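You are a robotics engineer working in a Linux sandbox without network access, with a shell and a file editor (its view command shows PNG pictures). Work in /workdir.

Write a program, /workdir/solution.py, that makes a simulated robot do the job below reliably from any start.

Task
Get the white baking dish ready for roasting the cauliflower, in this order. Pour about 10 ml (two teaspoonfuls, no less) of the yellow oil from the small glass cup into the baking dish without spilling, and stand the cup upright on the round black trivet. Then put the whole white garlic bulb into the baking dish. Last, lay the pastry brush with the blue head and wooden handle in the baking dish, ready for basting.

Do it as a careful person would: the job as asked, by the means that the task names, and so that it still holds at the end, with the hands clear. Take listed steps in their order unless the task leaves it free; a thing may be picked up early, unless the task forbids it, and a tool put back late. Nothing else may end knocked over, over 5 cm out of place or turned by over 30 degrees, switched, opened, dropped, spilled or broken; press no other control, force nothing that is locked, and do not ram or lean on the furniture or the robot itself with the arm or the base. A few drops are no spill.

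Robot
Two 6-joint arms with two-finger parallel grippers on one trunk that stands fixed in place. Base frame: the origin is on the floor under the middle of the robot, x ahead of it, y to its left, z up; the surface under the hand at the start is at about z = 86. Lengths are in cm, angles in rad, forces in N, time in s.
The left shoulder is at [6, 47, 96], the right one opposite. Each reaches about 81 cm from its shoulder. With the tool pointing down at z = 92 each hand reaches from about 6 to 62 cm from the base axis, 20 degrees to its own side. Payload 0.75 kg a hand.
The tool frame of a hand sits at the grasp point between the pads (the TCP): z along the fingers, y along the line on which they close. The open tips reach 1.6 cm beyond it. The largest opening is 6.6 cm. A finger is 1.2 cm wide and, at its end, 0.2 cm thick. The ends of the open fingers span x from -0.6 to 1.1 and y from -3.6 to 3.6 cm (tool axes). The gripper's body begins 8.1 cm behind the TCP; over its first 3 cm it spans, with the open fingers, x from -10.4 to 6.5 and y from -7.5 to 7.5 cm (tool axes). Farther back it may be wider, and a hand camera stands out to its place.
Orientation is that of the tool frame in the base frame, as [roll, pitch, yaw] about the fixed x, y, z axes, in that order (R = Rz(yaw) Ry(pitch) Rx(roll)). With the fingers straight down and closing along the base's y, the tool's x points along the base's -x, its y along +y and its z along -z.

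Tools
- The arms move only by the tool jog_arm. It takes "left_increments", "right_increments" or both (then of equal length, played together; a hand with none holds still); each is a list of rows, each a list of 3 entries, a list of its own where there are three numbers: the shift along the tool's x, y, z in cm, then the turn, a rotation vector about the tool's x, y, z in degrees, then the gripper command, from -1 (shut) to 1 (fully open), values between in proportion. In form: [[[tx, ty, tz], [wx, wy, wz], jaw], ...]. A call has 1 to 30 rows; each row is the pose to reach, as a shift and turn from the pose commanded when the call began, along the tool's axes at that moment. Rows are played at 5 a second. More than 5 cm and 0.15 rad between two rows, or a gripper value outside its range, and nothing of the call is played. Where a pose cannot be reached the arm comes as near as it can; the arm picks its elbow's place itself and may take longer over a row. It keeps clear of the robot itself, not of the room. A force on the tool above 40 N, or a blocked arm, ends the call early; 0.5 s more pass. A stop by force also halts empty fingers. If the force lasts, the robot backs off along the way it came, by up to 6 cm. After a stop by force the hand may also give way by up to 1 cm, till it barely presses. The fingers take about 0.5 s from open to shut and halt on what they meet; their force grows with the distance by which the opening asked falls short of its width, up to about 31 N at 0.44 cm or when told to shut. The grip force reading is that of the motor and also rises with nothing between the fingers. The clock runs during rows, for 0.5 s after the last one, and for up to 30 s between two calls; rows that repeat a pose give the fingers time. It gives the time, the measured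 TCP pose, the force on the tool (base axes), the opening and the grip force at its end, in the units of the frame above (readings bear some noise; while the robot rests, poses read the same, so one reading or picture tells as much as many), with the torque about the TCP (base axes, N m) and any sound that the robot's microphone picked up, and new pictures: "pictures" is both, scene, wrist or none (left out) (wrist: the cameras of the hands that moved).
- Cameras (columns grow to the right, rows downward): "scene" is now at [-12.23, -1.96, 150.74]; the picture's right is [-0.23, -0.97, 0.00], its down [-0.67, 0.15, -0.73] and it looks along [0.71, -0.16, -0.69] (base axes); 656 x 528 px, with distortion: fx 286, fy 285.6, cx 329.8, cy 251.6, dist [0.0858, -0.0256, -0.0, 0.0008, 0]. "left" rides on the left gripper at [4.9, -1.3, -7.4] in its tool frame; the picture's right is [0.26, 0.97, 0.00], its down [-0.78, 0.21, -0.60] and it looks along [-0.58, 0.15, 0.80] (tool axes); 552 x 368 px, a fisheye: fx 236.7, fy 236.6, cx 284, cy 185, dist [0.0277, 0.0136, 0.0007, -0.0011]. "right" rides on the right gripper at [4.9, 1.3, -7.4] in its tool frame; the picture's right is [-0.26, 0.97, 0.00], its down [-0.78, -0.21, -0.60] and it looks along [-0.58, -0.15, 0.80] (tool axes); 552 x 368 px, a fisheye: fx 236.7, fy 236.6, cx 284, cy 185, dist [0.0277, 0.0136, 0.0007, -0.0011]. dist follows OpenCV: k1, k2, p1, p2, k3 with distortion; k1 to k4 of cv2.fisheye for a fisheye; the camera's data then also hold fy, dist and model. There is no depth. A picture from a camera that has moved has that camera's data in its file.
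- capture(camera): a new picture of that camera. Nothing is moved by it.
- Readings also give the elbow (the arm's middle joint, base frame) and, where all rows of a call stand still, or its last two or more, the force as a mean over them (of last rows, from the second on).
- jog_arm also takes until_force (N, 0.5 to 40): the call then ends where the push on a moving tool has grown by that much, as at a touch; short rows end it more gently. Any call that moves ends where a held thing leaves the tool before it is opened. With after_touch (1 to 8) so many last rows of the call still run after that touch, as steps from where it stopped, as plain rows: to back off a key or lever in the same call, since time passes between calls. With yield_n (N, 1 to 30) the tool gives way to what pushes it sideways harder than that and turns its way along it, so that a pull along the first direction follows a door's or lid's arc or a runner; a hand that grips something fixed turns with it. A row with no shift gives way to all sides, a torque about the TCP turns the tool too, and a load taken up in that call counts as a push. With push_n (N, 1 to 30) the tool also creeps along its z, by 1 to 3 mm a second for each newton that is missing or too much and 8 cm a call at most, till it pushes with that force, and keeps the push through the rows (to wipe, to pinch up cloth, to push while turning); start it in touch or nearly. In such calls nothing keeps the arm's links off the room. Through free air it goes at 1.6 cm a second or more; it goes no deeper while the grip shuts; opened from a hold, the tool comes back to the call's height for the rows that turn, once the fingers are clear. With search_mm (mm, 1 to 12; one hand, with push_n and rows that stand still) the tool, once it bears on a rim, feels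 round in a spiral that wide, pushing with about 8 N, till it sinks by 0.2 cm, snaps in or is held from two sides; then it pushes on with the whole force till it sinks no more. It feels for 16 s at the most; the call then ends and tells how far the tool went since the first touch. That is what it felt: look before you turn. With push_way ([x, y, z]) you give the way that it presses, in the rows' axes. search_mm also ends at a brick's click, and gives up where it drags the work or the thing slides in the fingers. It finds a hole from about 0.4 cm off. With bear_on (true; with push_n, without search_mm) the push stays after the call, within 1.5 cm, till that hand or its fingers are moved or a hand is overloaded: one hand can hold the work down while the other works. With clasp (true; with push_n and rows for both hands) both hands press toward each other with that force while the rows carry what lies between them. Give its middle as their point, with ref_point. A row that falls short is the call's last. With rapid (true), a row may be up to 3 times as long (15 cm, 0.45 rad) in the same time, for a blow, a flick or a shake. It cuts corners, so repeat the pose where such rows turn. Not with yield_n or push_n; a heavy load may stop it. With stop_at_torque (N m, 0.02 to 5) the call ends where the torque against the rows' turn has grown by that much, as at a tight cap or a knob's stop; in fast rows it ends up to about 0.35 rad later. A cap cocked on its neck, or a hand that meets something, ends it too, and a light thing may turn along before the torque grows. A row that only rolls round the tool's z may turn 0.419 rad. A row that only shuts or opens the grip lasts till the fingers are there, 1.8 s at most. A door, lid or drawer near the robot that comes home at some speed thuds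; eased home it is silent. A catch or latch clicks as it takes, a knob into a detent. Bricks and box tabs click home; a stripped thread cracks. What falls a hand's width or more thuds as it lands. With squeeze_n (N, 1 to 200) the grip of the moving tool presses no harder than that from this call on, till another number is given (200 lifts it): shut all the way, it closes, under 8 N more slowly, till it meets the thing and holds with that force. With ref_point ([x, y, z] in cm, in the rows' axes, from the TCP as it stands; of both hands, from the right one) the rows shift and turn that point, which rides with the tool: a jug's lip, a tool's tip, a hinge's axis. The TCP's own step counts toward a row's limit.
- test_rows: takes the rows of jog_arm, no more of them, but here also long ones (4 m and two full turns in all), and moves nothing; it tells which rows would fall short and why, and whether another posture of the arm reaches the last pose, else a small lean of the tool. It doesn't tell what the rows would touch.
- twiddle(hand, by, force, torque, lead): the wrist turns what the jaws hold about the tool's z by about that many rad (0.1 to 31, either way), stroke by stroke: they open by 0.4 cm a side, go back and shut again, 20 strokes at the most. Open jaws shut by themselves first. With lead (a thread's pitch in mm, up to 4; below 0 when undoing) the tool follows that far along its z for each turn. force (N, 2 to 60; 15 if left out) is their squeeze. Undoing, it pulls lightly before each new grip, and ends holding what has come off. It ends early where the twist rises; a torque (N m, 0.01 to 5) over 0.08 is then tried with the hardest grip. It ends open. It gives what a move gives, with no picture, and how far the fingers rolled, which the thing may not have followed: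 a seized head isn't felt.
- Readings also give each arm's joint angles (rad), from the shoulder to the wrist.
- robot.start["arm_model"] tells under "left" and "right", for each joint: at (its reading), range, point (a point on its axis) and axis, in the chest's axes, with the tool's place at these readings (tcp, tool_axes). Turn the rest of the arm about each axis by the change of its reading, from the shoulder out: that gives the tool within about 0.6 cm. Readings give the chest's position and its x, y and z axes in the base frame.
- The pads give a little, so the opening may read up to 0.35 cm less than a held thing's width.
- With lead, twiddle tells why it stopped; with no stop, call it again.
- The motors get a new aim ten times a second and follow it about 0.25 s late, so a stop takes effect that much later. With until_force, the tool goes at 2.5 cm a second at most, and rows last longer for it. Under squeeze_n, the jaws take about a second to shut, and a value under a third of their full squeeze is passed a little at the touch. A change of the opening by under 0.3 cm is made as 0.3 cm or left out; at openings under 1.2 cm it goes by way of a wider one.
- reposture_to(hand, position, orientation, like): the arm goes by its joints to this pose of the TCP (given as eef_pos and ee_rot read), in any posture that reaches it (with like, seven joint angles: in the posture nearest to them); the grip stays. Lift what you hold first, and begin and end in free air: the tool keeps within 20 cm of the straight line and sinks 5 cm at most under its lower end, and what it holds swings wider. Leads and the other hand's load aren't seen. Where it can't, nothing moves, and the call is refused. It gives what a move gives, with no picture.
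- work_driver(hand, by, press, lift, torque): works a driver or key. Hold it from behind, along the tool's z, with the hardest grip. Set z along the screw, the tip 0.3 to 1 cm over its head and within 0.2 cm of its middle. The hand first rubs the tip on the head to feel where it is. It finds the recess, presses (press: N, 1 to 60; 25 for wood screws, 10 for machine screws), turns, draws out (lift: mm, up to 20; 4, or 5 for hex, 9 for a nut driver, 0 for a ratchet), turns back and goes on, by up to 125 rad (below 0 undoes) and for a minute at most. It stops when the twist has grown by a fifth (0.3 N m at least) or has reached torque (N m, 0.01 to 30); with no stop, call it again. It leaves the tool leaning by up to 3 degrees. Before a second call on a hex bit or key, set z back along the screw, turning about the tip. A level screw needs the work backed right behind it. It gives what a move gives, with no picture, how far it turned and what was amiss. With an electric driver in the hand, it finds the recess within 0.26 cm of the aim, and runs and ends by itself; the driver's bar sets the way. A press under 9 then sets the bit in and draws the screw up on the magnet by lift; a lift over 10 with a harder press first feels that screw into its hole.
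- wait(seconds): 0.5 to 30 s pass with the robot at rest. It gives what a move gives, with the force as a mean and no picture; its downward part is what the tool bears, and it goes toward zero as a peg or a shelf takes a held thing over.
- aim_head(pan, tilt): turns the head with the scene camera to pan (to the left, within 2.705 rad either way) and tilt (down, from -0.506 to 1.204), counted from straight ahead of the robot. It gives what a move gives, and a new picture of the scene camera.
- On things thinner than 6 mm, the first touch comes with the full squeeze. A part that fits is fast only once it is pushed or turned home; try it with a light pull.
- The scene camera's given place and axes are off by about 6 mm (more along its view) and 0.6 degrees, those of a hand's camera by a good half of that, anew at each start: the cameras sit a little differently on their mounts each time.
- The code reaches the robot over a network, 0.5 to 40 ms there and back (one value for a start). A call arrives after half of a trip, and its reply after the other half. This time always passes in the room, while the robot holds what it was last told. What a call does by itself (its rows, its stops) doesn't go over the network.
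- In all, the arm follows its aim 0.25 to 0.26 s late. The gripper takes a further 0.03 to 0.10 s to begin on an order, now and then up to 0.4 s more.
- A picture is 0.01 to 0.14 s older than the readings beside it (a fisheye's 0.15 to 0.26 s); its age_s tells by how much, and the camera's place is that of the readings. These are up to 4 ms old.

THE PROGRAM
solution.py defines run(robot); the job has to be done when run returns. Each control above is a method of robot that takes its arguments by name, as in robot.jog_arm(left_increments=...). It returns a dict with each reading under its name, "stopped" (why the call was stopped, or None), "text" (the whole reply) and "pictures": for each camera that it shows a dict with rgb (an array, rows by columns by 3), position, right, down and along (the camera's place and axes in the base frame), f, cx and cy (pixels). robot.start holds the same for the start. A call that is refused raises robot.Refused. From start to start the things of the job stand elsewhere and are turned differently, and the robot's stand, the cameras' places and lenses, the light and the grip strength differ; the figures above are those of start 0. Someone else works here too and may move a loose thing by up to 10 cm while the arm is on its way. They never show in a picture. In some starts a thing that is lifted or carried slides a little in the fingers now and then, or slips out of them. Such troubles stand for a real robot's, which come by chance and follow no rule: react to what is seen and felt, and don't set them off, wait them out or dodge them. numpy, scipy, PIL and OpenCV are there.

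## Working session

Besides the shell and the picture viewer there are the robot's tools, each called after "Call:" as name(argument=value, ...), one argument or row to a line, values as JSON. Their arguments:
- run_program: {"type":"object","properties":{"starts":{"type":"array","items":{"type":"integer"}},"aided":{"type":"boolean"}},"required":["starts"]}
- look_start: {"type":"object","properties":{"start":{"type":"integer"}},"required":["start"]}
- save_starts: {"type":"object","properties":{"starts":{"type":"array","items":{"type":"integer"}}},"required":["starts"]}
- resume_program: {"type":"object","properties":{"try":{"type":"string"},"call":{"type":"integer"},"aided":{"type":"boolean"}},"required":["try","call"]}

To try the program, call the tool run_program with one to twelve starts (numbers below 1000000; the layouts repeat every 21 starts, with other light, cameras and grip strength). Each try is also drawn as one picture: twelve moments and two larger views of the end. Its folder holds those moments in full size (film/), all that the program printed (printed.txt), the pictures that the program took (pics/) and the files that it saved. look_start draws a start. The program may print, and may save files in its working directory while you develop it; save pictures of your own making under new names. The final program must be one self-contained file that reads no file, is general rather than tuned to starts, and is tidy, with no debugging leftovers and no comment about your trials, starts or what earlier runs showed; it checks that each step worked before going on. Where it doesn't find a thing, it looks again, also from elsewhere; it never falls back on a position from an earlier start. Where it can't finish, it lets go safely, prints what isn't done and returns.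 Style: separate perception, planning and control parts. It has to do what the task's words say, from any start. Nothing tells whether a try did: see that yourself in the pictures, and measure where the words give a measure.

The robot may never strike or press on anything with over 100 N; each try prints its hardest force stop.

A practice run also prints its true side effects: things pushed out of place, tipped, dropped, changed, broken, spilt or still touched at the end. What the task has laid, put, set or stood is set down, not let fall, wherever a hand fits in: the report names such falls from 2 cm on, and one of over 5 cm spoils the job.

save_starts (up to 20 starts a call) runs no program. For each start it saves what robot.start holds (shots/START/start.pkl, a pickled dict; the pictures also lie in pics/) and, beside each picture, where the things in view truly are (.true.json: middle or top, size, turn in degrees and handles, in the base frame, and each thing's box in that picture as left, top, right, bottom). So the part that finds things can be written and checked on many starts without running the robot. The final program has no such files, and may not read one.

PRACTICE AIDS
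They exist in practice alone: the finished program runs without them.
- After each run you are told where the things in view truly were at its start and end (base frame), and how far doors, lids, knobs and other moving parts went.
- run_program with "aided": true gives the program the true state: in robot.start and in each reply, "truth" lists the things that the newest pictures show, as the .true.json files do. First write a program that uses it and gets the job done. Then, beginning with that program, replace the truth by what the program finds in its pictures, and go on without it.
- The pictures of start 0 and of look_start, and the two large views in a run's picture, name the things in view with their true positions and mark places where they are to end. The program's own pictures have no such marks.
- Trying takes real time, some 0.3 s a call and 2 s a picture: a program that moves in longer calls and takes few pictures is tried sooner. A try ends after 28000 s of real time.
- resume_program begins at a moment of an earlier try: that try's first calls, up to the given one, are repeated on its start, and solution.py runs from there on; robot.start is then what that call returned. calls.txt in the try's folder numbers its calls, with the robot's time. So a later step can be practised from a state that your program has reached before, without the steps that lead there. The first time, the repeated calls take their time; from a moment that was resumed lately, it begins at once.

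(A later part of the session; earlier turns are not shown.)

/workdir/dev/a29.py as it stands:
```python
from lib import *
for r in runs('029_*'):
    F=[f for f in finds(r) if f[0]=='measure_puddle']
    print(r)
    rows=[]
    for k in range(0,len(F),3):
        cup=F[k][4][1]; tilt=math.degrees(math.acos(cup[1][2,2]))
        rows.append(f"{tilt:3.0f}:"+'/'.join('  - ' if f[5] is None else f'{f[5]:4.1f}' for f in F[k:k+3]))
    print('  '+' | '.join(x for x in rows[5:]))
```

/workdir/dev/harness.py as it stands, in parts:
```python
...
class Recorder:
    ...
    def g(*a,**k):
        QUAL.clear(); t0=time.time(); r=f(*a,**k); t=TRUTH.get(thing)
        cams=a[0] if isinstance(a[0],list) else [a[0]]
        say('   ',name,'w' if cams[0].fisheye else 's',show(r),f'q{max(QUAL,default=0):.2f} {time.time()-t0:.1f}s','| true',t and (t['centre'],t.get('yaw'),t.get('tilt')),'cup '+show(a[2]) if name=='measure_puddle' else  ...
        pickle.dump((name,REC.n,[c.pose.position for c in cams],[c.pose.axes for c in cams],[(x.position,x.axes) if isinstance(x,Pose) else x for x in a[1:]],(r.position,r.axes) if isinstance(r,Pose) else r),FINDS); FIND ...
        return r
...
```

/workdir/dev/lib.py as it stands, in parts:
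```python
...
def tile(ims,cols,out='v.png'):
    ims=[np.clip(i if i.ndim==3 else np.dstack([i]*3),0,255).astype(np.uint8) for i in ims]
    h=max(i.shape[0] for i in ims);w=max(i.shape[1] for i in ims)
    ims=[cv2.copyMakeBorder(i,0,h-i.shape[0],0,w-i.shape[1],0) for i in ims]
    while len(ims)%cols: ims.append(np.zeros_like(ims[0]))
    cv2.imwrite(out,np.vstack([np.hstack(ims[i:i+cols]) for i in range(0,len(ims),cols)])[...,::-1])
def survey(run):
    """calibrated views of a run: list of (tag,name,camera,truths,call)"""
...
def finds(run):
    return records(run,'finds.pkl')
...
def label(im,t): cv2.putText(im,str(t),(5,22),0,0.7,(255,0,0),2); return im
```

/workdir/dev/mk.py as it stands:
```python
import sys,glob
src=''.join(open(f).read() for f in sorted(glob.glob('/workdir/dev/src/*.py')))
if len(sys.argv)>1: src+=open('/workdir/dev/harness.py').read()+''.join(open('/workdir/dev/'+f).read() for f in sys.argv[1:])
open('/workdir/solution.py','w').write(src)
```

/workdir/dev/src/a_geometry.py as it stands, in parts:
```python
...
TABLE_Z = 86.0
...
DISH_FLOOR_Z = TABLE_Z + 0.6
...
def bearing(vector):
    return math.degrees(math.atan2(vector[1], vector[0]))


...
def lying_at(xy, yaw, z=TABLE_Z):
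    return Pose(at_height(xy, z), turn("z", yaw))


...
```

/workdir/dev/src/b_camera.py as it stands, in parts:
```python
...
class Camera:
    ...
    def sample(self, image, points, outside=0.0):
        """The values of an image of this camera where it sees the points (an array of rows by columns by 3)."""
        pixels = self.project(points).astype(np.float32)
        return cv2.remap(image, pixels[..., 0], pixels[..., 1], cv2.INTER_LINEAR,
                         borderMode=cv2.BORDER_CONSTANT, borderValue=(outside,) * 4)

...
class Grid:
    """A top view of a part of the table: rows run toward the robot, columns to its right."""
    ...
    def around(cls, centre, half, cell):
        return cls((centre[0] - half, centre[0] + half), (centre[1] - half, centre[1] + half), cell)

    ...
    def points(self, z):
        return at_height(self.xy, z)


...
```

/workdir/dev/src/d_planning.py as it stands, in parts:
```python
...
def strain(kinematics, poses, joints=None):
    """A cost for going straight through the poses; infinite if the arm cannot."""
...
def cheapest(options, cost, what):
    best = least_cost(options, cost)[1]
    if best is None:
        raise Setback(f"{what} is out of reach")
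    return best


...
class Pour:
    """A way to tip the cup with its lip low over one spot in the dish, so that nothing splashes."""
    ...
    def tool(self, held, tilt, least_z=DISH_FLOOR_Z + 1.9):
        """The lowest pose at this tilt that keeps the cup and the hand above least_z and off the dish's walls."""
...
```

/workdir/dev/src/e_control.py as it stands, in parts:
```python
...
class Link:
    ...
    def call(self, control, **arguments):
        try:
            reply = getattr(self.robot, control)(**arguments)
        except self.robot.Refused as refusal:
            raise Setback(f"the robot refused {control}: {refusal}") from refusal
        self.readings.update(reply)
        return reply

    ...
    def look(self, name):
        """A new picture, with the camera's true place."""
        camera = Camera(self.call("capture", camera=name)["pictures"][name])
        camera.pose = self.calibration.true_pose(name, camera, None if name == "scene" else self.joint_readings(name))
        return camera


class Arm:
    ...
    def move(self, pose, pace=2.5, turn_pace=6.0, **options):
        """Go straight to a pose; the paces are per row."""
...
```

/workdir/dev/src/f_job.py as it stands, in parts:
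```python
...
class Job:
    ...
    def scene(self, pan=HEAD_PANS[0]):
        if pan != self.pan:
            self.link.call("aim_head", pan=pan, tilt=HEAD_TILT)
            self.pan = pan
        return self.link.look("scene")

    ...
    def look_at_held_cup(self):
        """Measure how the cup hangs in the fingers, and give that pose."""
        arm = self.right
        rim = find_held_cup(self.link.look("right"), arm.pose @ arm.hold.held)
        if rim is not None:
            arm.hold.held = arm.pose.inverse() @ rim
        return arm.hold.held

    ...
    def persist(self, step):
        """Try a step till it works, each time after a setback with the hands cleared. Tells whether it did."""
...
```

Call:
run_program(
  starts=[65,63,64,66,67,68,69,70,71,72,73,74],
)

```text
start 65: the program ran to its end; ended at 300 s after 192 calls; force stops 0; side effects: none; picture: runs/030_start65/film.png
truly, at the start (base frame, cm): glass oil cup middle [73.3, -22.0, 88.2], turned -168.0 degrees; baking dish middle [33.3, -1.5, 88.7], turned -101.0 degrees; trivet middle [39.5, -45.3, 86.9], turned -45.0 degrees; garlic bulb middle [37.6, -23.1, 88.6], turned -83.0 degrees; pastry brush middle [39.5, 22.9, 86.6], turned -163.0 degrees; hot plate dial middle [59.4, 55.5, 89.2], turned to -0.0 degrees (shut 0.0, open -240.0); seasoning dish middle [58.2, -21.8, 87.2], turned -91.0 degrees; steel pot middle [73.5, 58.5, 99.9], turned -90.0 degrees; pepper dish middle [58.8, -9.8, 87.2], turned -90.0 degrees; hot plate middle [73.4, 58.5, 89.7], turned -90.0 degrees
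truly, at the end (base frame, cm): glass oil cup middle [39.8, -45.3, 90.0], turned -141.0 degrees; baking dish middle [33.3, -1.5, 88.7], turned -101.0 degrees; trivet middle [39.5, -45.3, 86.9], turned -45.0 degrees; garlic bulb middle [35.3, -8.1, 89.2], turned -82.0 degrees; pastry brush middle [28.7, -0.8, 87.2], turned 80.0 degrees; hot plate dial middle [59.4, 55.5, 89.2], turned to -0.0 degrees (shut 0.0, open -240.0); teaspoon middle [57.5, -58.0, 86.7], turned -86.0 degrees; steel pot middle [73.5, 58.5, 99.9], turned -90.0 degrees; whisk middle [68.0, -71.5, 88.3], turned 2.0 degrees
truly, parts that move: hot plate dial turns from 0 (shut) to -240 (open) degrees: -0 at the start, -0 to -0 on the way, -0 at the end
Poured about 13.6 ml.
Done.

start 63: the program ran to its end; ended at 271 s after 168 calls; force stops 0; side effects: none; picture: runs/030_start63/film.png
truly, at the start (base frame, cm): glass oil cup middle [78.0, -29.3, 88.2], turned 175.0 degrees; baking dish middle [35.4, -1.8, 88.7], turned -171.0 degrees; trivet middle [35.0, -48.8, 86.9], turned 35.0 degrees; garlic bulb middle [34.1, -29.1, 88.6], turned 96.0 degrees; pastry brush middle [46.0, 23.8, 86.6], turned -42.0 degrees; seasoning dish middle [58.2, -26.9, 87.2], turned -91.0 degrees; pepper dish middle [58.8, -14.8, 87.2], turned -90.0 degrees; salt dish middle [59.0, -4.0, 87.2], turned -91.0 degrees
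truly, at the end (base frame, cm): glass oil cup middle [35.4, -49.0, 90.0], turned -142.0 degrees; baking dish middle [35.4, -1.8, 88.7], turned -171.0 degrees; trivet middle [35.0, -48.8, 86.9], turned 35.0 degrees; garlic bulb middle [29.9, -5.9, 89.2], turned 124.0 degrees; pastry brush middle [34.1, 2.5, 87.2], turned 9.0 degrees; hot plate dial middle [59.4, 50.5, 89.2], turned to -0.0 degrees (shut 0.0, open -240.0); teaspoon middle [57.5, -63.0, 86.7], turned -86.0 degrees; steel pot middle [73.5, 53.5, 99.9], turned -90.0 degrees; hot plate middle [73.4, 53.5, 89.7], turned -90.0 degrees
truly, parts that move: hot plate dial turns from 0 (shut) to -240 (open) degrees: -0 at the start, -0 to -0 on the way, -0 at the end
Poured about 10.9 ml.
Done.

start 64: the program ran to its end; ended at 271 s after 169 calls; force stops 0; side effects: none; picture: runs/030_start64/film.png
truly, at the start (base frame, cm): glass oil cup middle [75.5, -28.5, 88.2], turned 64.0 degrees; baking dish middle [38.0, -6.0, 88.7], turned -90.0 degrees; trivet middle [54.5, -41.7, 86.9], turned 79.0 degrees; garlic bulb middle [38.2, -35.6, 88.6], turned -128.0 degrees; pastry brush middle [40.0, 20.0, 86.6], turned -10.0 degrees; seasoning dish middle [58.2, -26.8, 87.2], turned -91.0 degrees; pepper dish middle [58.8, -14.8, 87.2], turned -90.0 degrees; salt dish middle [59.0, -4.0, 87.2], turned -91.0 degrees
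truly, at the end (base frame, cm): glass oil cup middle [54.8, -41.8, 90.0], turned 73.0 degrees; baking dish middle [38.0, -6.0, 88.7], turned -90.0 degrees; trivet middle [54.5, -41.7, 86.9], turned 79.0 degrees; garlic bulb middle [41.0, -12.0, 89.2], turned -103.0 degrees; pastry brush middle [33.5, -6.4, 87.2], turned 89.0 degrees; hot plate dial middle [59.4, 50.5, 89.2], turned to -0.0 degrees (shut 0.0, open -240.0); teaspoon middle [57.5, -63.0, 86.7], turned -86.0 degrees; steel pot middle [73.5, 53.5, 99.9], turned -90.0 degrees
truly, parts that move: hot plate dial turns from 0 (shut) to -240 (open) degrees: -0 at the start, -0 to -0 on the way, -0 at the end
Poured about 11.9 ml.
Done.

start 66: the program ran to its end; ended at 288 s after 177 calls; force stops 0; side effects: none; picture: runs/030_start66/film.png
truly, at the start (base frame, cm): glass oil cup middle [73.1, -24.3, 88.2], turned -148.0 degrees; baking dish middle [37.9, -0.7, 88.7], turned -86.0 degrees; trivet middle [54.7, -42.9, 86.9], turned -177.0 degrees; garlic bulb middle [38.2, -35.4, 88.6], turned 175.0 degrees; pastry brush middle [46.8, 27.6, 86.6], turned -155.0 degrees; seasoning dish middle [58.2, -26.8, 87.2], turned -91.0 degrees; pepper dish middle [58.8, -14.8, 87.2], turned -90.0 degrees; salt dish middle [59.0, -4.0, 87.2], turned -91.0 degrees
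truly, at the end (base frame, cm): glass oil cup middle [55.1, -42.8, 90.0], turned -142.0 degrees; baking dish middle [37.9, -0.7, 88.7], turned -86.0 degrees; trivet middle [54.7, -42.9, 86.9], turned -177.0 degrees; garlic bulb middle [41.5, -6.5, 89.2], turned -163.0 degrees; pastry brush middle [33.3, -1.4, 87.2], turned 94.0 degrees; hot plate dial middle [59.4, 50.5, 89.2], turned to -0.0 degrees (shut 0.0, open -240.0); teaspoon middle [57.5, -63.0, 86.7], turned -86.0 degrees; steel pot middle [73.5, 53.5, 99.9], turned -90.0 degrees; hot plate middle [73.4, 53.5, 89.7], turned -90.0 degrees
truly, parts that move: hot plate dial turns from 0 (shut) to -240 (open) degrees: -0 at the start, -0 to -0 on the way, -0 at the end
Poured about 12.5 ml.
Done.

start 67: the program ran to its end; ended at 288 s after 178 calls; force stops 0; side effects: none; picture: runs/030_start67/film.png
truly, at the start (base frame, cm): glass oil cup middle [74.1, -18.3, 88.2], turned 172.0 degrees; baking dish middle [35.5, 10.4, 88.7], turned -174.0 degrees; trivet middle [36.5, -36.1, 86.9], turned 33.0 degrees; garlic bulb middle [35.8, -16.8, 88.6], turned -123.0 degrees; pastry brush middle [47.6, 36.7, 86.6], turned 139.0 degrees; salt dish middle [59.0, 6.0, 87.2], turned -91.0 degrees; teaspoon middle [57.5, -53.0, 86.7], turned -86.0 degrees; pepper dish middle [58.8, -4.8, 87.2], turned -90.0 degrees
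truly, at the end (base frame, cm): glass oil cup middle [36.7, -36.4, 90.0], turned 109.0 degrees; baking dish middle [35.5, 10.4, 88.7], turned -174.0 degrees; trivet middle [36.5, -36.1, 86.9], turned 33.0 degrees; garlic bulb middle [30.3, 6.5, 89.2], turned -105.0 degrees; pastry brush middle [34.7, 14.2, 87.2], turned -174.0 degrees; teaspoon middle [57.5, -53.0, 86.7], turned -86.0 degrees; hot plate dial middle [59.4, 60.5, 89.2], turned to -0.0 degrees (shut 0.0, open -240.0); whisk middle [68.0, -66.5, 88.3], turned 2.0 degrees; steel pot middle [73.5, 63.5, 99.9], turned -90.0 degrees
truly, parts that move: hot plate dial turns from 0 (shut) to -240 (open) degrees: -0 at the start, -0 to -0 on the way, -0 at the end
Poured about 11.6 ml.
Done.

start 68: the program ran to its end; ended at 294 s after 182 calls; force stops 0; side effects: none; picture: runs/030_start68/film.png
truly, at the start (base frame, cm): glass oil cup middle [74.3, -26.7, 88.2], turned -59.0 degrees; baking dish middle [37.1, -2.6, 88.7], turned 113.0 degrees; trivet middle [52.2, -40.7, 86.9], turned 179.0 degrees; garlic bulb middle [38.7, -27.6, 88.6], turned 3.0 degrees; pastry brush middle [43.2, 28.6, 86.6], turned 128.0 degrees; hot plate dial middle [59.4, 50.5, 89.2], turned to -0.0 degrees (shut 0.0, open -240.0); steel pot middle [73.5, 53.5, 99.9], turned -90.0 degrees; seasoning dish middle [58.2, -26.9, 87.2], turned -91.0 degrees; pepper dish middle [58.8, -14.8, 87.2], turned -90.0 degrees; hot plate middle [73.4, 53.5, 89.7], turned -90.0 degrees; salt dish middle [59.0, -4.0, 87.2], turned -91.0 degrees
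truly, at the end (base frame, cm): glass oil cup middle [52.8, -40.5, 90.0], turned -48.0 degrees; baking dish middle [37.1, -2.6, 88.7], turned 113.0 degrees; trivet middle [52.2, -40.7, 86.9], turned 179.0 degrees; garlic bulb middle [37.9, 4.7, 89.2], turned 28.0 degrees; pastry brush middle [32.8, -4.7, 87.2], turned 112.0 degrees; hot plate dial middle [59.4, 50.5, 89.2], turned to -0.0 degrees (shut 0.0, open -240.0); teaspoon middle [57.5, -63.0, 86.7], turned -86.0 degrees; steel pot middle [73.5, 53.5, 99.9], turned -90.0 degrees
truly, parts that move: hot plate dial turns from 0 (shut) to -240 (open) degrees: -0 at the start, -0 to -0 on the way, -0 at the end
Poured about 12.5 ml.
Setback: the brush is no longer where it was.
Done.

start 69: the program ran to its end; ended at 263 s after 167 calls; force stops 0; side effects: none; picture: runs/030_start69/film.png
truly, at the start (base frame, cm): glass oil cup middle [77.2, -23.5, 88.2], turned 100.0 degrees; baking dish middle [35.4, -1.2, 88.7], turned 0.0 degrees; trivet middle [32.6, -44.8, 86.9], turned 13.0 degrees; garlic bulb middle [32.0, -21.3, 88.6], turned -163.0 degrees; pastry brush middle [30.7, 30.9, 86.6], turned 6.0 degrees; hot plate dial middle [59.4, 55.5, 89.2], turned to -0.0 degrees (shut 0.0, open -240.0); steel pot middle [73.5, 58.5, 99.9], turned -90.0 degrees; seasoning dish middle [58.2, -21.9, 87.2], turned -91.0 degrees; pepper dish middle [58.8, -9.8, 87.2], turned -90.0 degrees; hot plate middle [73.4, 58.5, 89.7], turned -90.0 degrees
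truly, at the end (base frame, cm): glass oil cup middle [32.6, -44.7, 90.0], turned 159.0 degrees; baking dish middle [35.4, -1.2, 88.7], turned 0.0 degrees; trivet middle [32.6, -44.8, 86.9], turned 13.0 degrees; garlic bulb middle [29.5, -5.0, 89.2], turned -147.0 degrees; pastry brush middle [34.5, 3.4, 87.2], turned 0.0 degrees; hot plate dial middle [59.4, 55.5, 89.2], turned to -0.0 degrees (shut 0.0, open -240.0); teaspoon middle [57.5, -58.0, 86.7], turned -86.0 degrees; steel pot middle [73.5, 58.5, 99.9], turned -90.0 degrees; whisk middle [68.0, -71.5, 88.3], turned 2.0 degrees
truly, parts that move: hot plate dial turns from 0 (shut) to -240 (open) degrees: -0 at the start, -0 to -0 on the way, -0 at the end
Poured about 12.6 ml.
Done.

start 70: the program ran to its end; ended at 265 s after 174 calls; force stops 0; side effects: none; picture: runs/030_start70/film.png
truly, at the start (base frame, cm): glass oil cup middle [69.8, -26.6, 88.2], turned 34.0 degrees; baking dish middle [35.4, -9.8, 88.7], turned 1.0 degrees; trivet middle [34.8, -50.0, 86.9], turned -5.0 degrees; garlic bulb middle [38.6, -29.1, 88.6], turned 160.0 degrees; pastry brush middle [46.4, 23.7, 86.6], turned 20.0 degrees; hot plate dial middle [59.4, 50.5, 89.2], turned to -0.0 degrees (shut 0.0, open -240.0); seasoning dish middle [58.2, -26.9, 87.2], turned -91.0 degrees; steel pot middle [73.5, 53.5, 99.9], turned -90.0 degrees; pepper dish middle [58.8, -14.8, 87.2], turned -90.0 degrees; hot plate middle [73.4, 53.5, 89.7], turned -90.0 degrees; teaspoon middle [57.5, -63.0, 86.7], turned -86.0 degrees
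truly, at the end (base frame, cm): glass oil cup middle [35.4, -50.3, 90.0], turned -12.0 degrees; baking dish middle [35.4, -9.6, 88.7], turned 1.0 degrees; trivet middle [34.8, -50.0, 86.9], turned -5.0 degrees; garlic bulb middle [29.5, -13.1, 89.2], turned -179.0 degrees; pastry brush middle [35.3, -5.5, 87.2], turned 2.0 degrees; hot plate dial middle [59.4, 50.5, 89.2], turned to -0.0 degrees (shut 0.0, open -240.0); teaspoon middle [57.5, -63.0, 86.7], turned -86.0 degrees; steel pot middle [73.5, 53.5, 99.9], turned -90.0 degrees; hot plate middle [73.4, 53.5, 89.7], turned -90.0 degrees
truly, parts that move: hot plate dial turns from 0 (shut) to -240 (open) degrees: -0 at the start, -0 to -0 on the way, -0 at the end
Poured about 11.8 ml.
Done.

start 71: the program ran to its end; ended at 264 s after 169 calls; force stops 0; side effects: none; picture: runs/030_start71/film.png
truly, at the start (base frame, cm): glass oil cup middle [72.7, -23.3, 88.2], turned -14.0 degrees; baking dish middle [34.9, -8.9, 88.7], turned 174.0 degrees; trivet middle [41.8, -47.2, 86.9], turned -14.0 degrees; garlic bulb middle [33.6, -28.2, 88.6], turned 72.0 degrees; pastry brush middle [43.1, 18.0, 86.6], turned 161.0 degrees; hot plate dial middle [59.4, 50.5, 89.2], turned to -0.0 degrees (shut 0.0, open -240.0); seasoning dish middle [58.2, -26.9, 87.2], turned -91.0 degrees; steel pot middle [73.5, 53.5, 99.9], turned -90.0 degrees; pepper dish middle [58.8, -14.8, 87.2], turned -90.0 degrees; hot plate middle [73.4, 53.5, 89.7], turned -90.0 degrees; salt dish middle [59.0, -4.0, 87.2], turned -91.0 degrees
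truly, at the end (base frame, cm): glass oil cup middle [42.4, -47.2, 90.0], turned -63.0 degrees; baking dish middle [34.9, -8.9, 88.7], turned 174.0 degrees; trivet middle [41.8, -47.2, 86.9], turned -14.0 degrees; garlic bulb middle [28.7, -11.5, 89.2], turned 95.0 degrees; pastry brush middle [35.0, -4.2, 87.2], turned 173.0 degrees; hot plate dial middle [59.4, 50.5, 89.2], turned to -0.0 degrees (shut 0.0, open -240.0); teaspoon middle [57.5, -63.0, 86.7], turned -86.0 degrees; steel pot middle [73.5, 53.5, 99.9], turned -90.0 degrees
truly, parts that move: hot plate dial turns from 0 (shut) to -240 (open) degrees: -0 at the start, -0 to -0 on the way, -0 at the end
Poured about 11.2 ml.
Done.

start 72: the program ran to its end; ended at 258 s after 161 calls; force stops 0; side effects: none; picture: runs/030_start72/film.png
truly, at the start (base frame, cm): glass oil cup middle [78.8, -28.2, 88.2], turned 127.0 degrees; baking dish middle [36.2, -12.8, 88.7], turned 173.0 degrees; trivet middle [41.0, -50.5, 86.9], turned -9.0 degrees; garlic bulb middle [34.5, -30.3, 88.6], turned -168.0 degrees; pastry brush middle [34.5, 28.2, 86.6], turned -82.0 degrees; hot plate dial middle [59.4, 50.5, 89.2], turned to -0.0 degrees (shut 0.0, open -240.0); steel pot middle [73.5, 53.5, 99.9], turned -90.0 degrees; seasoning dish middle [58.2, -26.9, 87.2], turned -91.0 degrees; hot plate middle [73.4, 53.5, 89.7], turned -90.0 degrees; pepper dish middle [58.8, -14.8, 87.2], turned -90.0 degrees
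truly, at the end (base frame, cm): glass oil cup middle [41.0, -50.6, 90.0], turned 150.0 degrees; baking dish middle [36.2, -12.7, 88.7], turned 173.0 degrees; trivet middle [41.0, -50.5, 86.9], turned -9.0 degrees; garlic bulb middle [29.5, -15.2, 89.2], turned -146.0 degrees; pastry brush middle [36.9, -8.6, 87.2], turned 172.0 degrees; hot plate dial middle [59.4, 50.5, 89.2], turned to -0.0 degrees (shut 0.0, open -240.0); teaspoon middle [57.5, -63.0, 86.7], turned -86.0 degrees; steel pot middle [73.5, 53.5, 99.9], turned -90.0 degrees
truly, parts that move: hot plate dial turns from 0 (shut) to -240 (open) degrees: -0 at the start, -0 to -0 on the way, -0 at the end
Poured about 13.6 ml.
Done.

start 73: the program ran to its end; ended at 288 s after 178 calls; force stops 0; side effects: none; picture: runs/030_start73/film.png
truly, at the start (base frame, cm): glass oil cup middle [68.8, -24.1, 88.2], turned 179.0 degrees; baking dish middle [34.5, 4.5, 88.7], turned -2.0 degrees; trivet middle [42.1, -39.1, 86.9], turned 171.0 degrees; garlic bulb middle [30.7, -15.1, 88.6], turned -101.0 degrees; pastry brush middle [40.2, 30.0, 86.6], turned 159.0 degrees; salt dish middle [59.0, 1.0, 87.2], turned -91.0 degrees; teaspoon middle [57.5, -58.0, 86.7], turned -86.0 degrees; pepper dish middle [58.8, -9.8, 87.2], turned -90.0 degrees
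truly, at the end (base frame, cm): glass oil cup middle [42.7, -39.4, 90.0], turned 177.0 degrees; baking dish middle [34.5, 4.5, 88.7], turned -2.0 degrees; trivet middle [42.1, -39.1, 86.9], turned 171.0 degrees; garlic bulb middle [28.5, 0.9, 89.2], turned -88.0 degrees; pastry brush middle [34.2, 8.5, 87.2], turned -2.0 degrees; hot plate dial middle [59.4, 55.5, 89.2], turned to -0.0 degrees (shut 0.0, open -240.0); teaspoon middle [57.5, -58.0, 86.7], turned -86.0 degrees; steel pot middle [73.5, 58.5, 99.9], turned -90.0 degrees; whisk middle [68.0, -71.5, 88.3], turned 2.0 degrees
truly, parts that move: hot plate dial turns from 0 (shut) to -240 (open) degrees: -0 at the start, -0 to -0 on the way, -0 at the end
Poured about 14.9 ml.
Setback: the brush is no longer where it was.
Done.

start 74: the program ran to its end; ended at 296 s after 167 calls; force stops 0; side effects: none; picture: runs/030_start74/film.png
truly, at the start (base frame, cm): glass oil cup middle [68.4, -10.6, 88.2], turned -23.0 degrees; baking dish middle [40.8, 11.9, 88.7], turned -89.0 degrees; trivet middle [38.9, -30.5, 86.9], turned -87.0 degrees; garlic bulb middle [30.7, -11.4, 88.6], turned 26.0 degrees; pastry brush middle [36.7, 36.1, 86.6], turned 2.0 degrees; salt dish middle [59.0, 11.0, 87.2], turned -91.0 degrees; pepper dish middle [58.8, 0.2, 87.2], turned -90.0 degrees; teaspoon middle [57.5, -48.0, 86.7], turned -86.0 degrees
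truly, at the end (base frame, cm): glass oil cup middle [39.4, -30.4, 90.0], turned 3.0 degrees; baking dish middle [40.8, 11.9, 88.7], turned -89.0 degrees; trivet middle [38.9, -30.5, 86.9], turned -87.0 degrees; garlic bulb middle [37.6, 6.1, 89.2], turned 29.0 degrees; pastry brush middle [45.1, 11.2, 87.2], turned 92.0 degrees; teaspoon middle [57.5, -48.0, 86.7], turned -86.0 degrees; hot plate dial middle [59.4, 65.5, 89.2], turned to -0.0 degrees (shut 0.0, open -240.0); whisk middle [68.0, -61.5, 88.3], turned 2.0 degrees
truly, parts that move: hot plate dial turns from 0 (shut) to -240 (open) degrees: -0 at the start, -0 to -0 on the way, -0 at the end
Poured about 13.0 ml.
Done.
```

```bash
cd /workdir/dev; sed -i "s/runs('029_\*')/runs(sys.argv[1])/" a29.py; python a29.py '030_*'; for s in 68 73; do grep -n -B8 -A6 "no longer" ../runs/030_start$s/log.txt | cut -c1-170; done
```

```text
030_start63
   40: 0.0/ 0.0/ 0.0 |  43: 0.1/ 0.0/ 0.0 |  46: 1.0/ 0.0/ 0.0 |  49: 4.7/ 0.0/ 0.0 |  52: 6.3/ 0.0/ 0.5 |  55:10.5/11.9/ 8.1 |  57:11.9/12.4/ 1.5 |   0:10.9/10.4/10.6
030_start64
   40: 0.0/ 0.0/ 0.0 |  43: 0.0/ 0.0/ 0.0 |  46: 0.4/ 0.0/ 0.2 |  49: 5.3/ 0.0/ 5.3 |  52: 8.9/ 8.8/ 9.2 |  55:11.3/12.4/11.9 |  56:12.4/12.4/12.9 |   0:11.9/11.7/12.2
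030_start65
   40: 0.0/ 0.0/ 0.0 |  43: 0.0/ 0.0/ 0.0 |  46: 0.2/ 0.0/ 0.1 |  49: 2.9/ 0.0/ 2.4 |  52: 5.3/ 0.0/ 6.8 |  55: 9.8/10.6/10.6 |  58:11.4/12.8/13.0 |  59:11.4/13.9/12.9 |   0: 1.5/10.4/11.1 |   0:10.2/10.5/10.8 |  61:10.0/11.9/11.6 |  63:12.9/14.2/14.2 |   0:13.6/14.1/14.2
030_start66
   40: 0.0/ 0.0/ 0.0 |  43: 0.0/ 0.0/ 0.0 |  46: 0.0/ 0.0/ 0.0 |  49: 1.8/ 0.0/ 2.5 |  52: 6.2/ 0.6/ 6.4 |  55: 9.0/ 9.5/ 9.9 |  58:11.2/12.8/13.6 |  59:11.7/13.4/14.2 |   0:12.5/12.5/13.1
030_start67
   40: 0.0/ 0.0/ 0.0 |  43: 0.0/ 0.0/ 0.0 |  46: 0.0/ 0.0/ 0.0 |  49: 0.0/ 0.0/ 0.0 |  52: 3.8/ 0.0/ 3.9 |  55: 6.4/ 0.6/ 6.8 |  58: 8.7/ 8.7/ 9.2 |  61:11.1/11.3/11.8 |  63:12.2/12.0/12.4 |   0:11.6/10.6/11.3
030_start68
   40: 0.0/ 0.0/ 0.0 |  43: 0.0/ 0.0/ 0.0 |  46: 0.3/ 0.0/ 0.0 |  49: 3.4/ 0.0/ 3.4 |  52: 6.3/ 0.0/ 6.2 |  55: 9.1/ 7.7/ 9.6 |  58:11.4/10.4/11.9 |  59:12.3/12.0/12.8 |   0:12.5/12.5/12.7
030_start69
   40: 0.0/ 0.0/ 0.0 |  43: 0.1/ 0.0/ 0.0 |  46: 0.5/ 0.0/ 0.0 |  49: 5.2/ 0.2/ 0.3 |  52: 8.5/ 8.7/ 8.1 |  55:10.9/10.8/10.3 |  56:12.1/12.1/ 9.9 |   0:12.6/12.5/ 4.5
030_start70
   40: 0.0/ 0.0/ 0.0 |  43: 0.0/ 0.0/ 0.0 |  46: 0.0/ 0.0/ 0.0 |  49: 0.1/ 0.0/ 0.0 |  52: 2.1/ 0.0/ 0.2 |  55: 4.4/ 0.0/ 0.4 |  58: 6.8/ 0.0/ 3.8 |  61: 9.3/ 0.0/ 3.5 |  64:11.8/12.0/ 5.7 |   0:11.8/11.9/  - 
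030_start71
   40: 0.0/ 0.0/  -  |  43: 0.0/ 0.0/  -  |  46: 0.4/ 0.0/  -  |  49: 3.6/ 0.4/  -  |  52: 6.6/ 6.4/  -  |  55: 9.9/ 9.9/  -  |  58:11.5/11.8/  -  |  59:11.7/12.1/  -  |   1:11.2/11.6/ 5.0
030_start72
   40: 0.0/ 0.0/  -  |  43: 0.3/ 0.0/  -  |  46: 2.7/ 0.2/  -  |  49: 5.5/ 2.7/  -  |  52: 8.8/ 9.3/  -  |  55:11.9/12.4/  -  |   0:13.6/13.8/ 6.6
030_start73
   40: 0.0/ 0.0/ 0.0 |  43: 0.1/ 0.0/ 0.0 |  46: 2.2/ 0.0/ 1.5 |  49: 6.7/ 0.7/ 6.3 |  52: 9.2/ 8.9/ 9.1 |  55:11.6/12.3/11.6 |  56:14.2/14.7/13.8 |   0:14.9/16.3/10.5
030_start74
   40: 0.0/ 0.0/ 0.0 |  43: 0.3/ 0.0/ 0.0 |  46: 4.2/ 2.8/ 4.2 |  49: 6.8/ 6.6/ 6.9 |  52: 9.7/ 9.4/10.2 |  55:12.3/11.6/13.3 |   0:13.0/ 3.8/12.8
135-    find_garlic_in_dish s [36.29  5.6  86.6 ] q0.00 0.0s | true None 
136-    find_dish s [36.89 -3.   86.  ] yaw 113 tilt 0.0 q0.36 0.2s | true None 
137-    find_brush s [43.07 28.41 86.  ] yaw 128 tilt 0.0 q0.57 0.1s | true None 
138-#157 t247.0 l [42.3 29.4 99.8] err [ 0.  -0.1 -0. ] [-0. -0.  0.] q [ 1.7  0.1  1.2 -0.5] w 3.8 
139-#158 t248.9 l [42.3 29.4 93.8] err [ 0.1 -0.1  0.1] [-0. -0. -0.] q [ 1.8  0.1  1.  -0.6] w 3.8 
140-    find_brush w [43.63 28.58 86.  ] yaw 128 tilt 0.0 q0.72 0.1s | true None 
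141-#160 t251.2 l [42.9 29.5 90.3] err [0.  0.1 0.1] [ 0. -0.  0.] q [ 1.9  0.1  0.9 -0.6] w 3.8 
142-    find_brush w None q0.00 0.0s | true None 
143:PRINT Setback: the brush is no longer where it was.
144-#162 t254.2 l [42.9 29.6 99. ] err [ 0.   0.3 -0. ] [ 1. -0.  0.] q [ 1.7  0.1  1.2 -0.5] w 3.8 
145-#163 t257.3 l [ 33.9  49.5 112. ] err [ 0.  -0.2 -0.2] [-0.  0. -1.] q [ 1.6  0.   1.8 -0. ] w 3.8 
146-    find_dish s [36.89 -3.   86.  ] yaw 113 tilt 0.0 q0.36 0.2s | true None 
147-    find_brush s [36.06 31.1  86.  ] yaw 129 tilt 0.0 q0.62 0.0s | true None 
148-#166 t260.9 l [35.3 32.  99.8] err [-0.2 -0.2 -0.1] [-0.  0. -0.] q [ 2.   0.1  1.2 -0.5] w 3.8 
149-#167 t262.8 l [35.3 32.  93.8] err [0.  0.1 0. ] [ 0.  0. -0.] q [ 2.1  0.1  1.  -0.5] w 3.8 
128-#147 t234.8 r [ 32.3 -56.6 112. ] err [0.3 0.3 0.2] [ 0. -0.  0.] q [1.6 0.  1.8 0. ] w 6.58 
129-    find_dish s [34.39  4.03 86.  ] yaw -1 tilt 0.0 q0.25 0.2s | true None 
130-    find_garlic_in_dish s [27.59  1.03 86.6 ] q0.00 0.0s | true None 
131-    find_dish s [34.39  4.03 86.  ] yaw 179 tilt 0.0 q0.25 0.2s | true None 
132-    find_brush s [40.1  29.88 86.  ] yaw 158 tilt 0.0 q0.67 0.1s | true None 
133-#152 t238.2 l [39.2 30.3 99.6] err [ 0.  -0.   0.1] [-0. -0.  0.] q [ 1.7 -0.   1.4  0.1] w 3.8 
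134-#153 t240.1 l [39.2 30.3 93.6] err [ 0.1 -0.  -0. ] [ 0. -0.  0.] q [ 1.8 -0.   1.2  0.1] w 3.8 
135-    find_brush w [42.92 32.29 86.  ] yaw 158 tilt 0.0 q0.84 0.0s | true None 
136:PRINT Setback: the brush is no longer where it was.
137-#155 t242.6 l [39.2 30.2 99. ] err [ 0.  -0.   0.2] [-0. -0. -0.] q [ 1.7 -0.   1.4  0.1] w 3.8 
138-#156 t245.3 l [ 33.9  49.4 112. ] err [-0.  -0.1 -0.2] [-0.  1. -1.] q [ 1.6  0.   1.8 -0. ] w 3.8 
139-    find_dish s [34.39  4.03 86.  ] yaw -1 tilt 0.0 q0.26 0.2s | true None 
140-    find_brush s [45.68 34.92 86.  ] yaw 158 tilt 0.0 q0.66 0.0s | true None 
141-#159 t248.4 l [44.7 35.3 99.7] err [ 0.1 -0.  -0. ] [0. 0. 0.] q [ 1.6  0.   1.4 -0.1] w 3.8 
142-#160 t250.3 l [44.7 35.3 93.6] err [ 0.1 -0.1  0.3] [-0. -0.  0.] q [ 1.7 -0.   1.2 -0.1] w 3.8 
```

View /workdir/runs/030_start73/film.png

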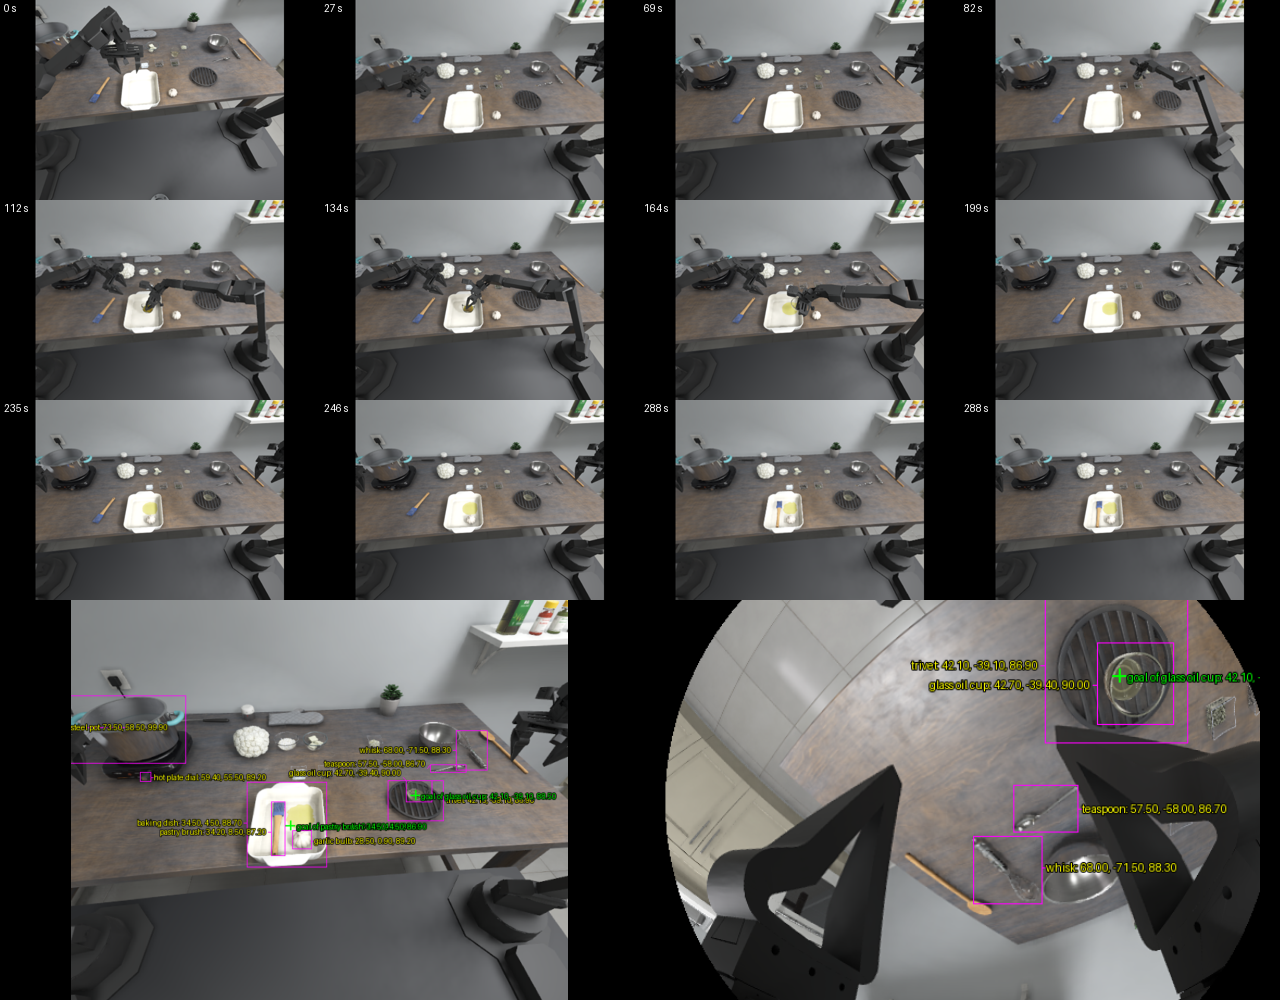

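```bash
cd /workdir; grep -il "spil" -r runs --include=*.txt | head; ls runs | cut -c1-3 | uniq -c | tr '\n' ' '; cat dev/pud5.py; cat dev/lev.py | head -40; cat dev/x_p1.py | head -50
```

```text
      1 002       1 004       3 005       1 006       1 007       1 008       1 009       1 010       1 011       1 012       6 013      10 014       1 015       4 016       1 017       1 018       1 019       1 020       1 021       1 022       1 023       1 024       1 025       6 026      12 027       8 028      10 029      12 030 from lib import *
def low(t):
    a=math.radians(t['tilt']); return t['centre'][2]+min((h-2.2)*math.cos(a)-r*math.sin(a) for h,r in CUP_PROFILE)-DISH_FLOOR_Z
def area(c,spot):
    g=Grid.around(spot,8,0.1); y=(1-c.rgb[...,2]/(c.rgb[...,:2].mean(2)+1)).astype(np.float32)
    m=c.sample(y,g.points(DISH_FLOOR_Z+0.1)); r=np.hypot(*(g.xy-spot[:2]).transpose(2,0,1))
    inn=np.percentile(m[r<2.5],60); out=np.percentile(m[(r>5.5)&(r<6.5)],35)
    b=largest_blob((m>(inn+out)/2)&(r<7.5))
    return b.sum()*0.01,inn,out
for r in sys.argv[1:]:
    S=survey(r); F=[f for f in finds(r) if f[0]=='measure_puddle']; P=[f[1] for f in F]; spot=F[0][4][0]
    if r==sys.argv[1]: print(S[-1][3]['glass oil cup'])
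    print(r,'low',[(s[3]['glass oil cup']['tilt'],round(low(s[3]['glass oil cup']),1)) for s in S if s[4] in P][1::2])
    print('   circle',round(F[-2][5]/OIL_FILM,1),round(F[-1][5]/OIL_FILM,1),[(s[1],s[4],np.round(area(s[2],spot),2).tolist()) for s in S if s[4]==P[-1] or s[4]>P[-1] and s[1]=='scene' and ('locate' in s[0] or 'stand' in s[0])])
from pud2 import *
run='025_start15'; R=records(run); F={f[1] for f in finds(run)}; last={**st}; ims=[]
for n,name,tag,kw,rep in R:
    last={**last,**rep}
    if name=='capture' and kw['camera']=='left' and n not in F:
        v=viewof(last,'left'); c=v[1]; c.pose=cal.true_pose(*v)
        t=[truth(r[4],'glass oil cup') for r in R if r[0]==n+1][0]; ce=np.array(t['centre'])
        d=ce-c.pose.position; print(n,ce,d,np.linalg.norm(d)); d[2]=0; d/=np.linalg.norm(d); s=np.cross(d,UP)
        u=np.arange(-5,5,.0125); z=np.arange(3.2,-3.2,-.0125)
        P=ce+u[None,:,None]*s+z[:,None,None]*UP
        px=c.project(P).astype(np.float32); im=cv2.remap(c.rgb,px[...,0],px[...,1],cv2.INTER_CUBIC); im=np.clip(im,0,255).astype(np.uint8).copy()
        for k in np.arange(-3,3.1,.5):
            y=int((3.2-k)/.0125); cv2.line(im,(0,y),(30,y),(255,0,0),1); cv2.line(im,(395,y),(405,y),(255,0,0),1); cv2.line(im,(770,y),(800,y),(255,0,0),1); cv2.putText(im,'%.1f'%k,(32,y+4),0,.45,(255,0,0),1)
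        for k in range(-4,5): x=int((k+5)/.0125); cv2.line(im,(x,495),(x,512),(255,0,0),1)
        ims.append(im)
tile(ims,2)
def watch(arm,spot,yaw,elev=42,dist=28):
    axes=downward(yaw,90-elev-18)
    eye=spot-dist*(math.cos(math.radians(elev))*heading(yaw)-math.sin(math.radians(elev))*UP)
    return Pose(eye-axes@np.array([4.9,-1.3,-7.4]),axes)
def experiment(robot):
    job=restore(robot); arm=job.right
    spot=spot_in(job.dish,job.corner,(-2,0)); yaw=69
    job.left.jaw=OPEN; job.left.swing_to(watch(job.left,spot,-85))
    def tip(tilt,dz=0,**o): arm.move(raised(pouring_pose(spot,yaw,tilt),dz)@arm.hold.held.inverse(),**o)
    def m():
        c=arm.pose@arm.hold.held; v=measure_puddle(job.link.look('left'),job.dish,spot,c); t=TRUTH.get('glass oil cup')
        say('M',round(math.degrees(math.acos(c.axes[2,2])),2),t and (t['tilt'],t['centre']),v)
    exec(PLAN,{**globals(),**locals()})
    arm.move(raised(pouring_pose(spot,yaw,0),1.4)@arm.hold.held.inverse())
    arm.move(arm.pose.shifted(np.array([0,-14,4])))
    m(); measure_puddle(job.scene()[1],job.dish,spot,arm.pose@arm.hold.held)
```

```bash
cd /workdir/dev; cat > pud7.py <<'E'
from lib import *
r=sys.argv[1]; S={n:(c,cam) for tag,c,cam,T,n in survey(r)}
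F=[f for f in finds(r) if f[0]=='measure_puddle']
a,b=int(sys.argv[2]),int(sys.argv[3]); ims=[]
steps=[F[k:k+3] for k in range(0,len(F),3)][a:b or None]
for j in range(3):
  for st in steps:
    f=st[j]; c,cam=S[f[1]]; spot=f[4][0]; g=Grid.around(spot,9,0.07)
    im=cam.sample(cam.rgb,g.points(DISH_FLOOR_Z+0.09)).clip(0,255).astype(np.uint8).copy()
    ims.append(label(im,f"{c} {f[5] or 0:.1f}"))
tile(ims,len(steps))
E
python pud7.py 030_start65 -7 -2
```

```text
(no output)
```

View /workdir/dev/v.png

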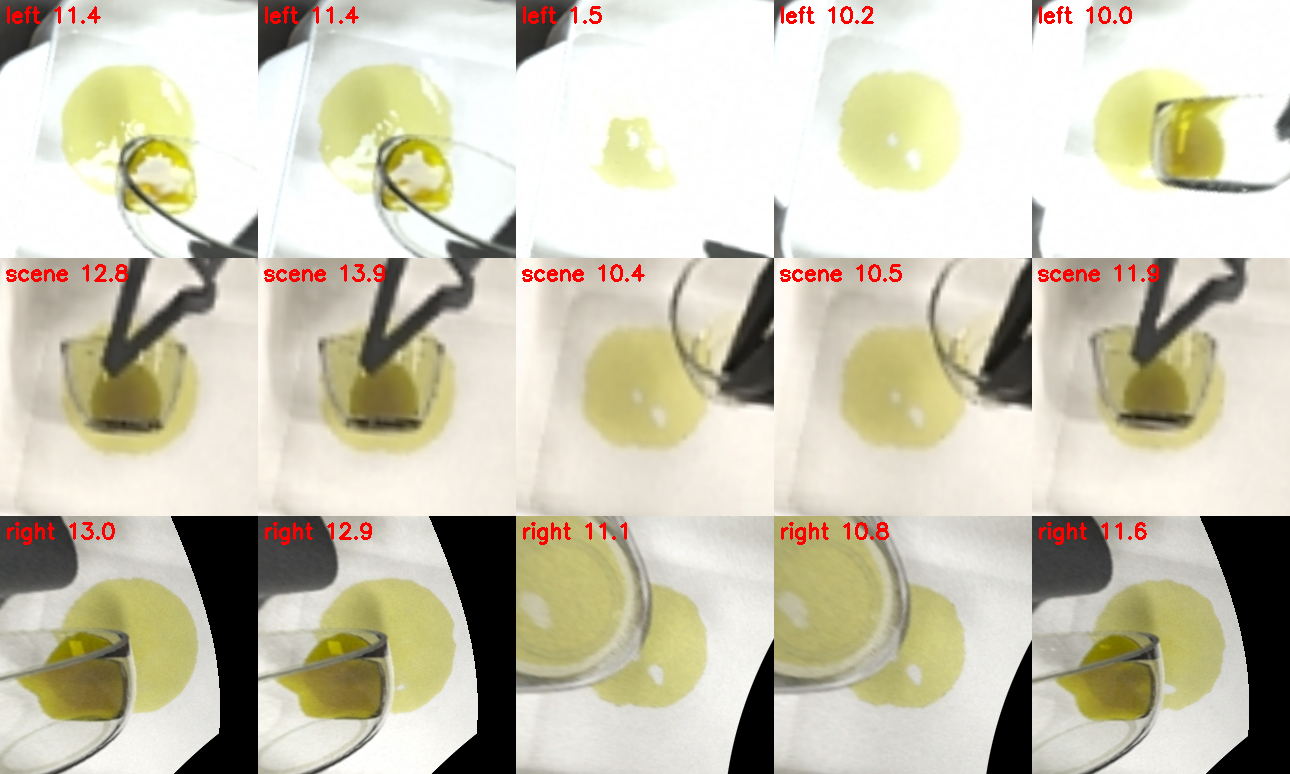

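```bash
cd /workdir/dev; cat > x_spill.py <<'E'

def empty_on_table(job):
    arm=job.right; held=job.look_at_held_cup(); K=arm.kinematics
    opts=[]
    for x,y,off,tw in product((44,50),(-32,-38),range(-30,61,15),(0,20,40)):
        d=lying_at([x,y],0); opts.append((abs(off-15)/90+tw/120,Pour(d,(0,0),bearing(d.position-K.shoulder)+off,tw)))
    Z=TABLE_Z+7.5
    p=cheapest(opts,lambda p:strain(K,[arm.pose]+[p.tool(held,t,Z) for t in (0,25,50,75,100)],arm.joints),'table')
    arm.move(p.tool(held,0,Z),pace=2.0)
    for t in (25,50,75,100): arm.move(p.tool(held,t,Z),turn_pace=2.0)
    job.link.call('wait',seconds=10); job.link.look('right')
    for t in (75,50,25,0): arm.move(p.tool(held,t,Z),turn_pace=4.0)
    job.link.look('right'); job.scene()
def experiment(robot):
    job=Job(robot)
    job.persist(job.calibrate)
    job.persist(job.pour_oil if POUR_FIRST else job.take_cup)
    empty_on_table(job)
E
echo "POUR_FIRST=False" > x_f0.py; echo "POUR_FIRST=True" > x_f1.py; python mk.py x_f0.py x_spill.py
```

```text
(no output)
```

Call:
run_program(
  starts=[63],
  aided=true,
)

```text
start 63: the program ran to its end; ended at 128 s after 60 calls; force stops 0; side effects: spilled 27 ml or g; oil cup is still touched; something was spilt; picture: runs/031_start63/film.png
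truly, at the start (base frame, cm): glass oil cup middle [78.0, -29.3, 88.2], turned 175.0 degrees; baking dish middle [35.4, -1.8, 88.7], turned -171.0 degrees; trivet middle [35.0, -48.8, 86.9], turned 35.0 degrees; garlic bulb middle [34.1, -29.1, 88.6], turned 96.0 degrees; pastry brush middle [46.0, 23.8, 86.6], turned -42.0 degrees; seasoning dish middle [58.2, -26.9, 87.2], turned -91.0 degrees; pepper dish middle [58.8, -14.8, 87.2], turned -90.0 degrees; salt dish middle [59.0, -4.0, 87.2], turned -91.0 degrees
truly, at the end (base frame, cm): glass oil cup middle [41.2, -29.4, 95.4], turned -166.0 degrees; baking dish middle [35.4, -1.8, 88.7], turned -171.0 degrees; trivet middle [35.0, -48.8, 86.9], turned 35.0 degrees; garlic bulb middle [34.1, -29.1, 88.6], turned 96.0 degrees; pastry brush middle [46.0, 23.8, 86.6], turned -42.0 degrees; seasoning dish middle [58.2, -26.9, 87.2], turned -91.0 degrees; pepper dish middle [58.8, -14.8, 87.2], turned -90.0 degrees; salt dish middle [59.0, -4.0, 87.2], turned -91.0 degrees; hot plate dial middle [59.4, 50.5, 89.2], turned to -0.0 degrees (shut 0.0, open -240.0); garlic dish middle [77.6, -38.7, 87.2], turned -93.0 degrees; steel pot middle [73.5, 53.5, 99.9], turned -90.0 degrees; butter pat middle [78.2, -13.5, 87.6]; butter bowl middle [78.0, -11.9, 88.1], turned -90.0 degrees
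truly, parts that move: hot plate dial turns from 0 (shut) to -240 (open) degrees: -0 at the start, -0 to -0 on the way, -0 at the end
```

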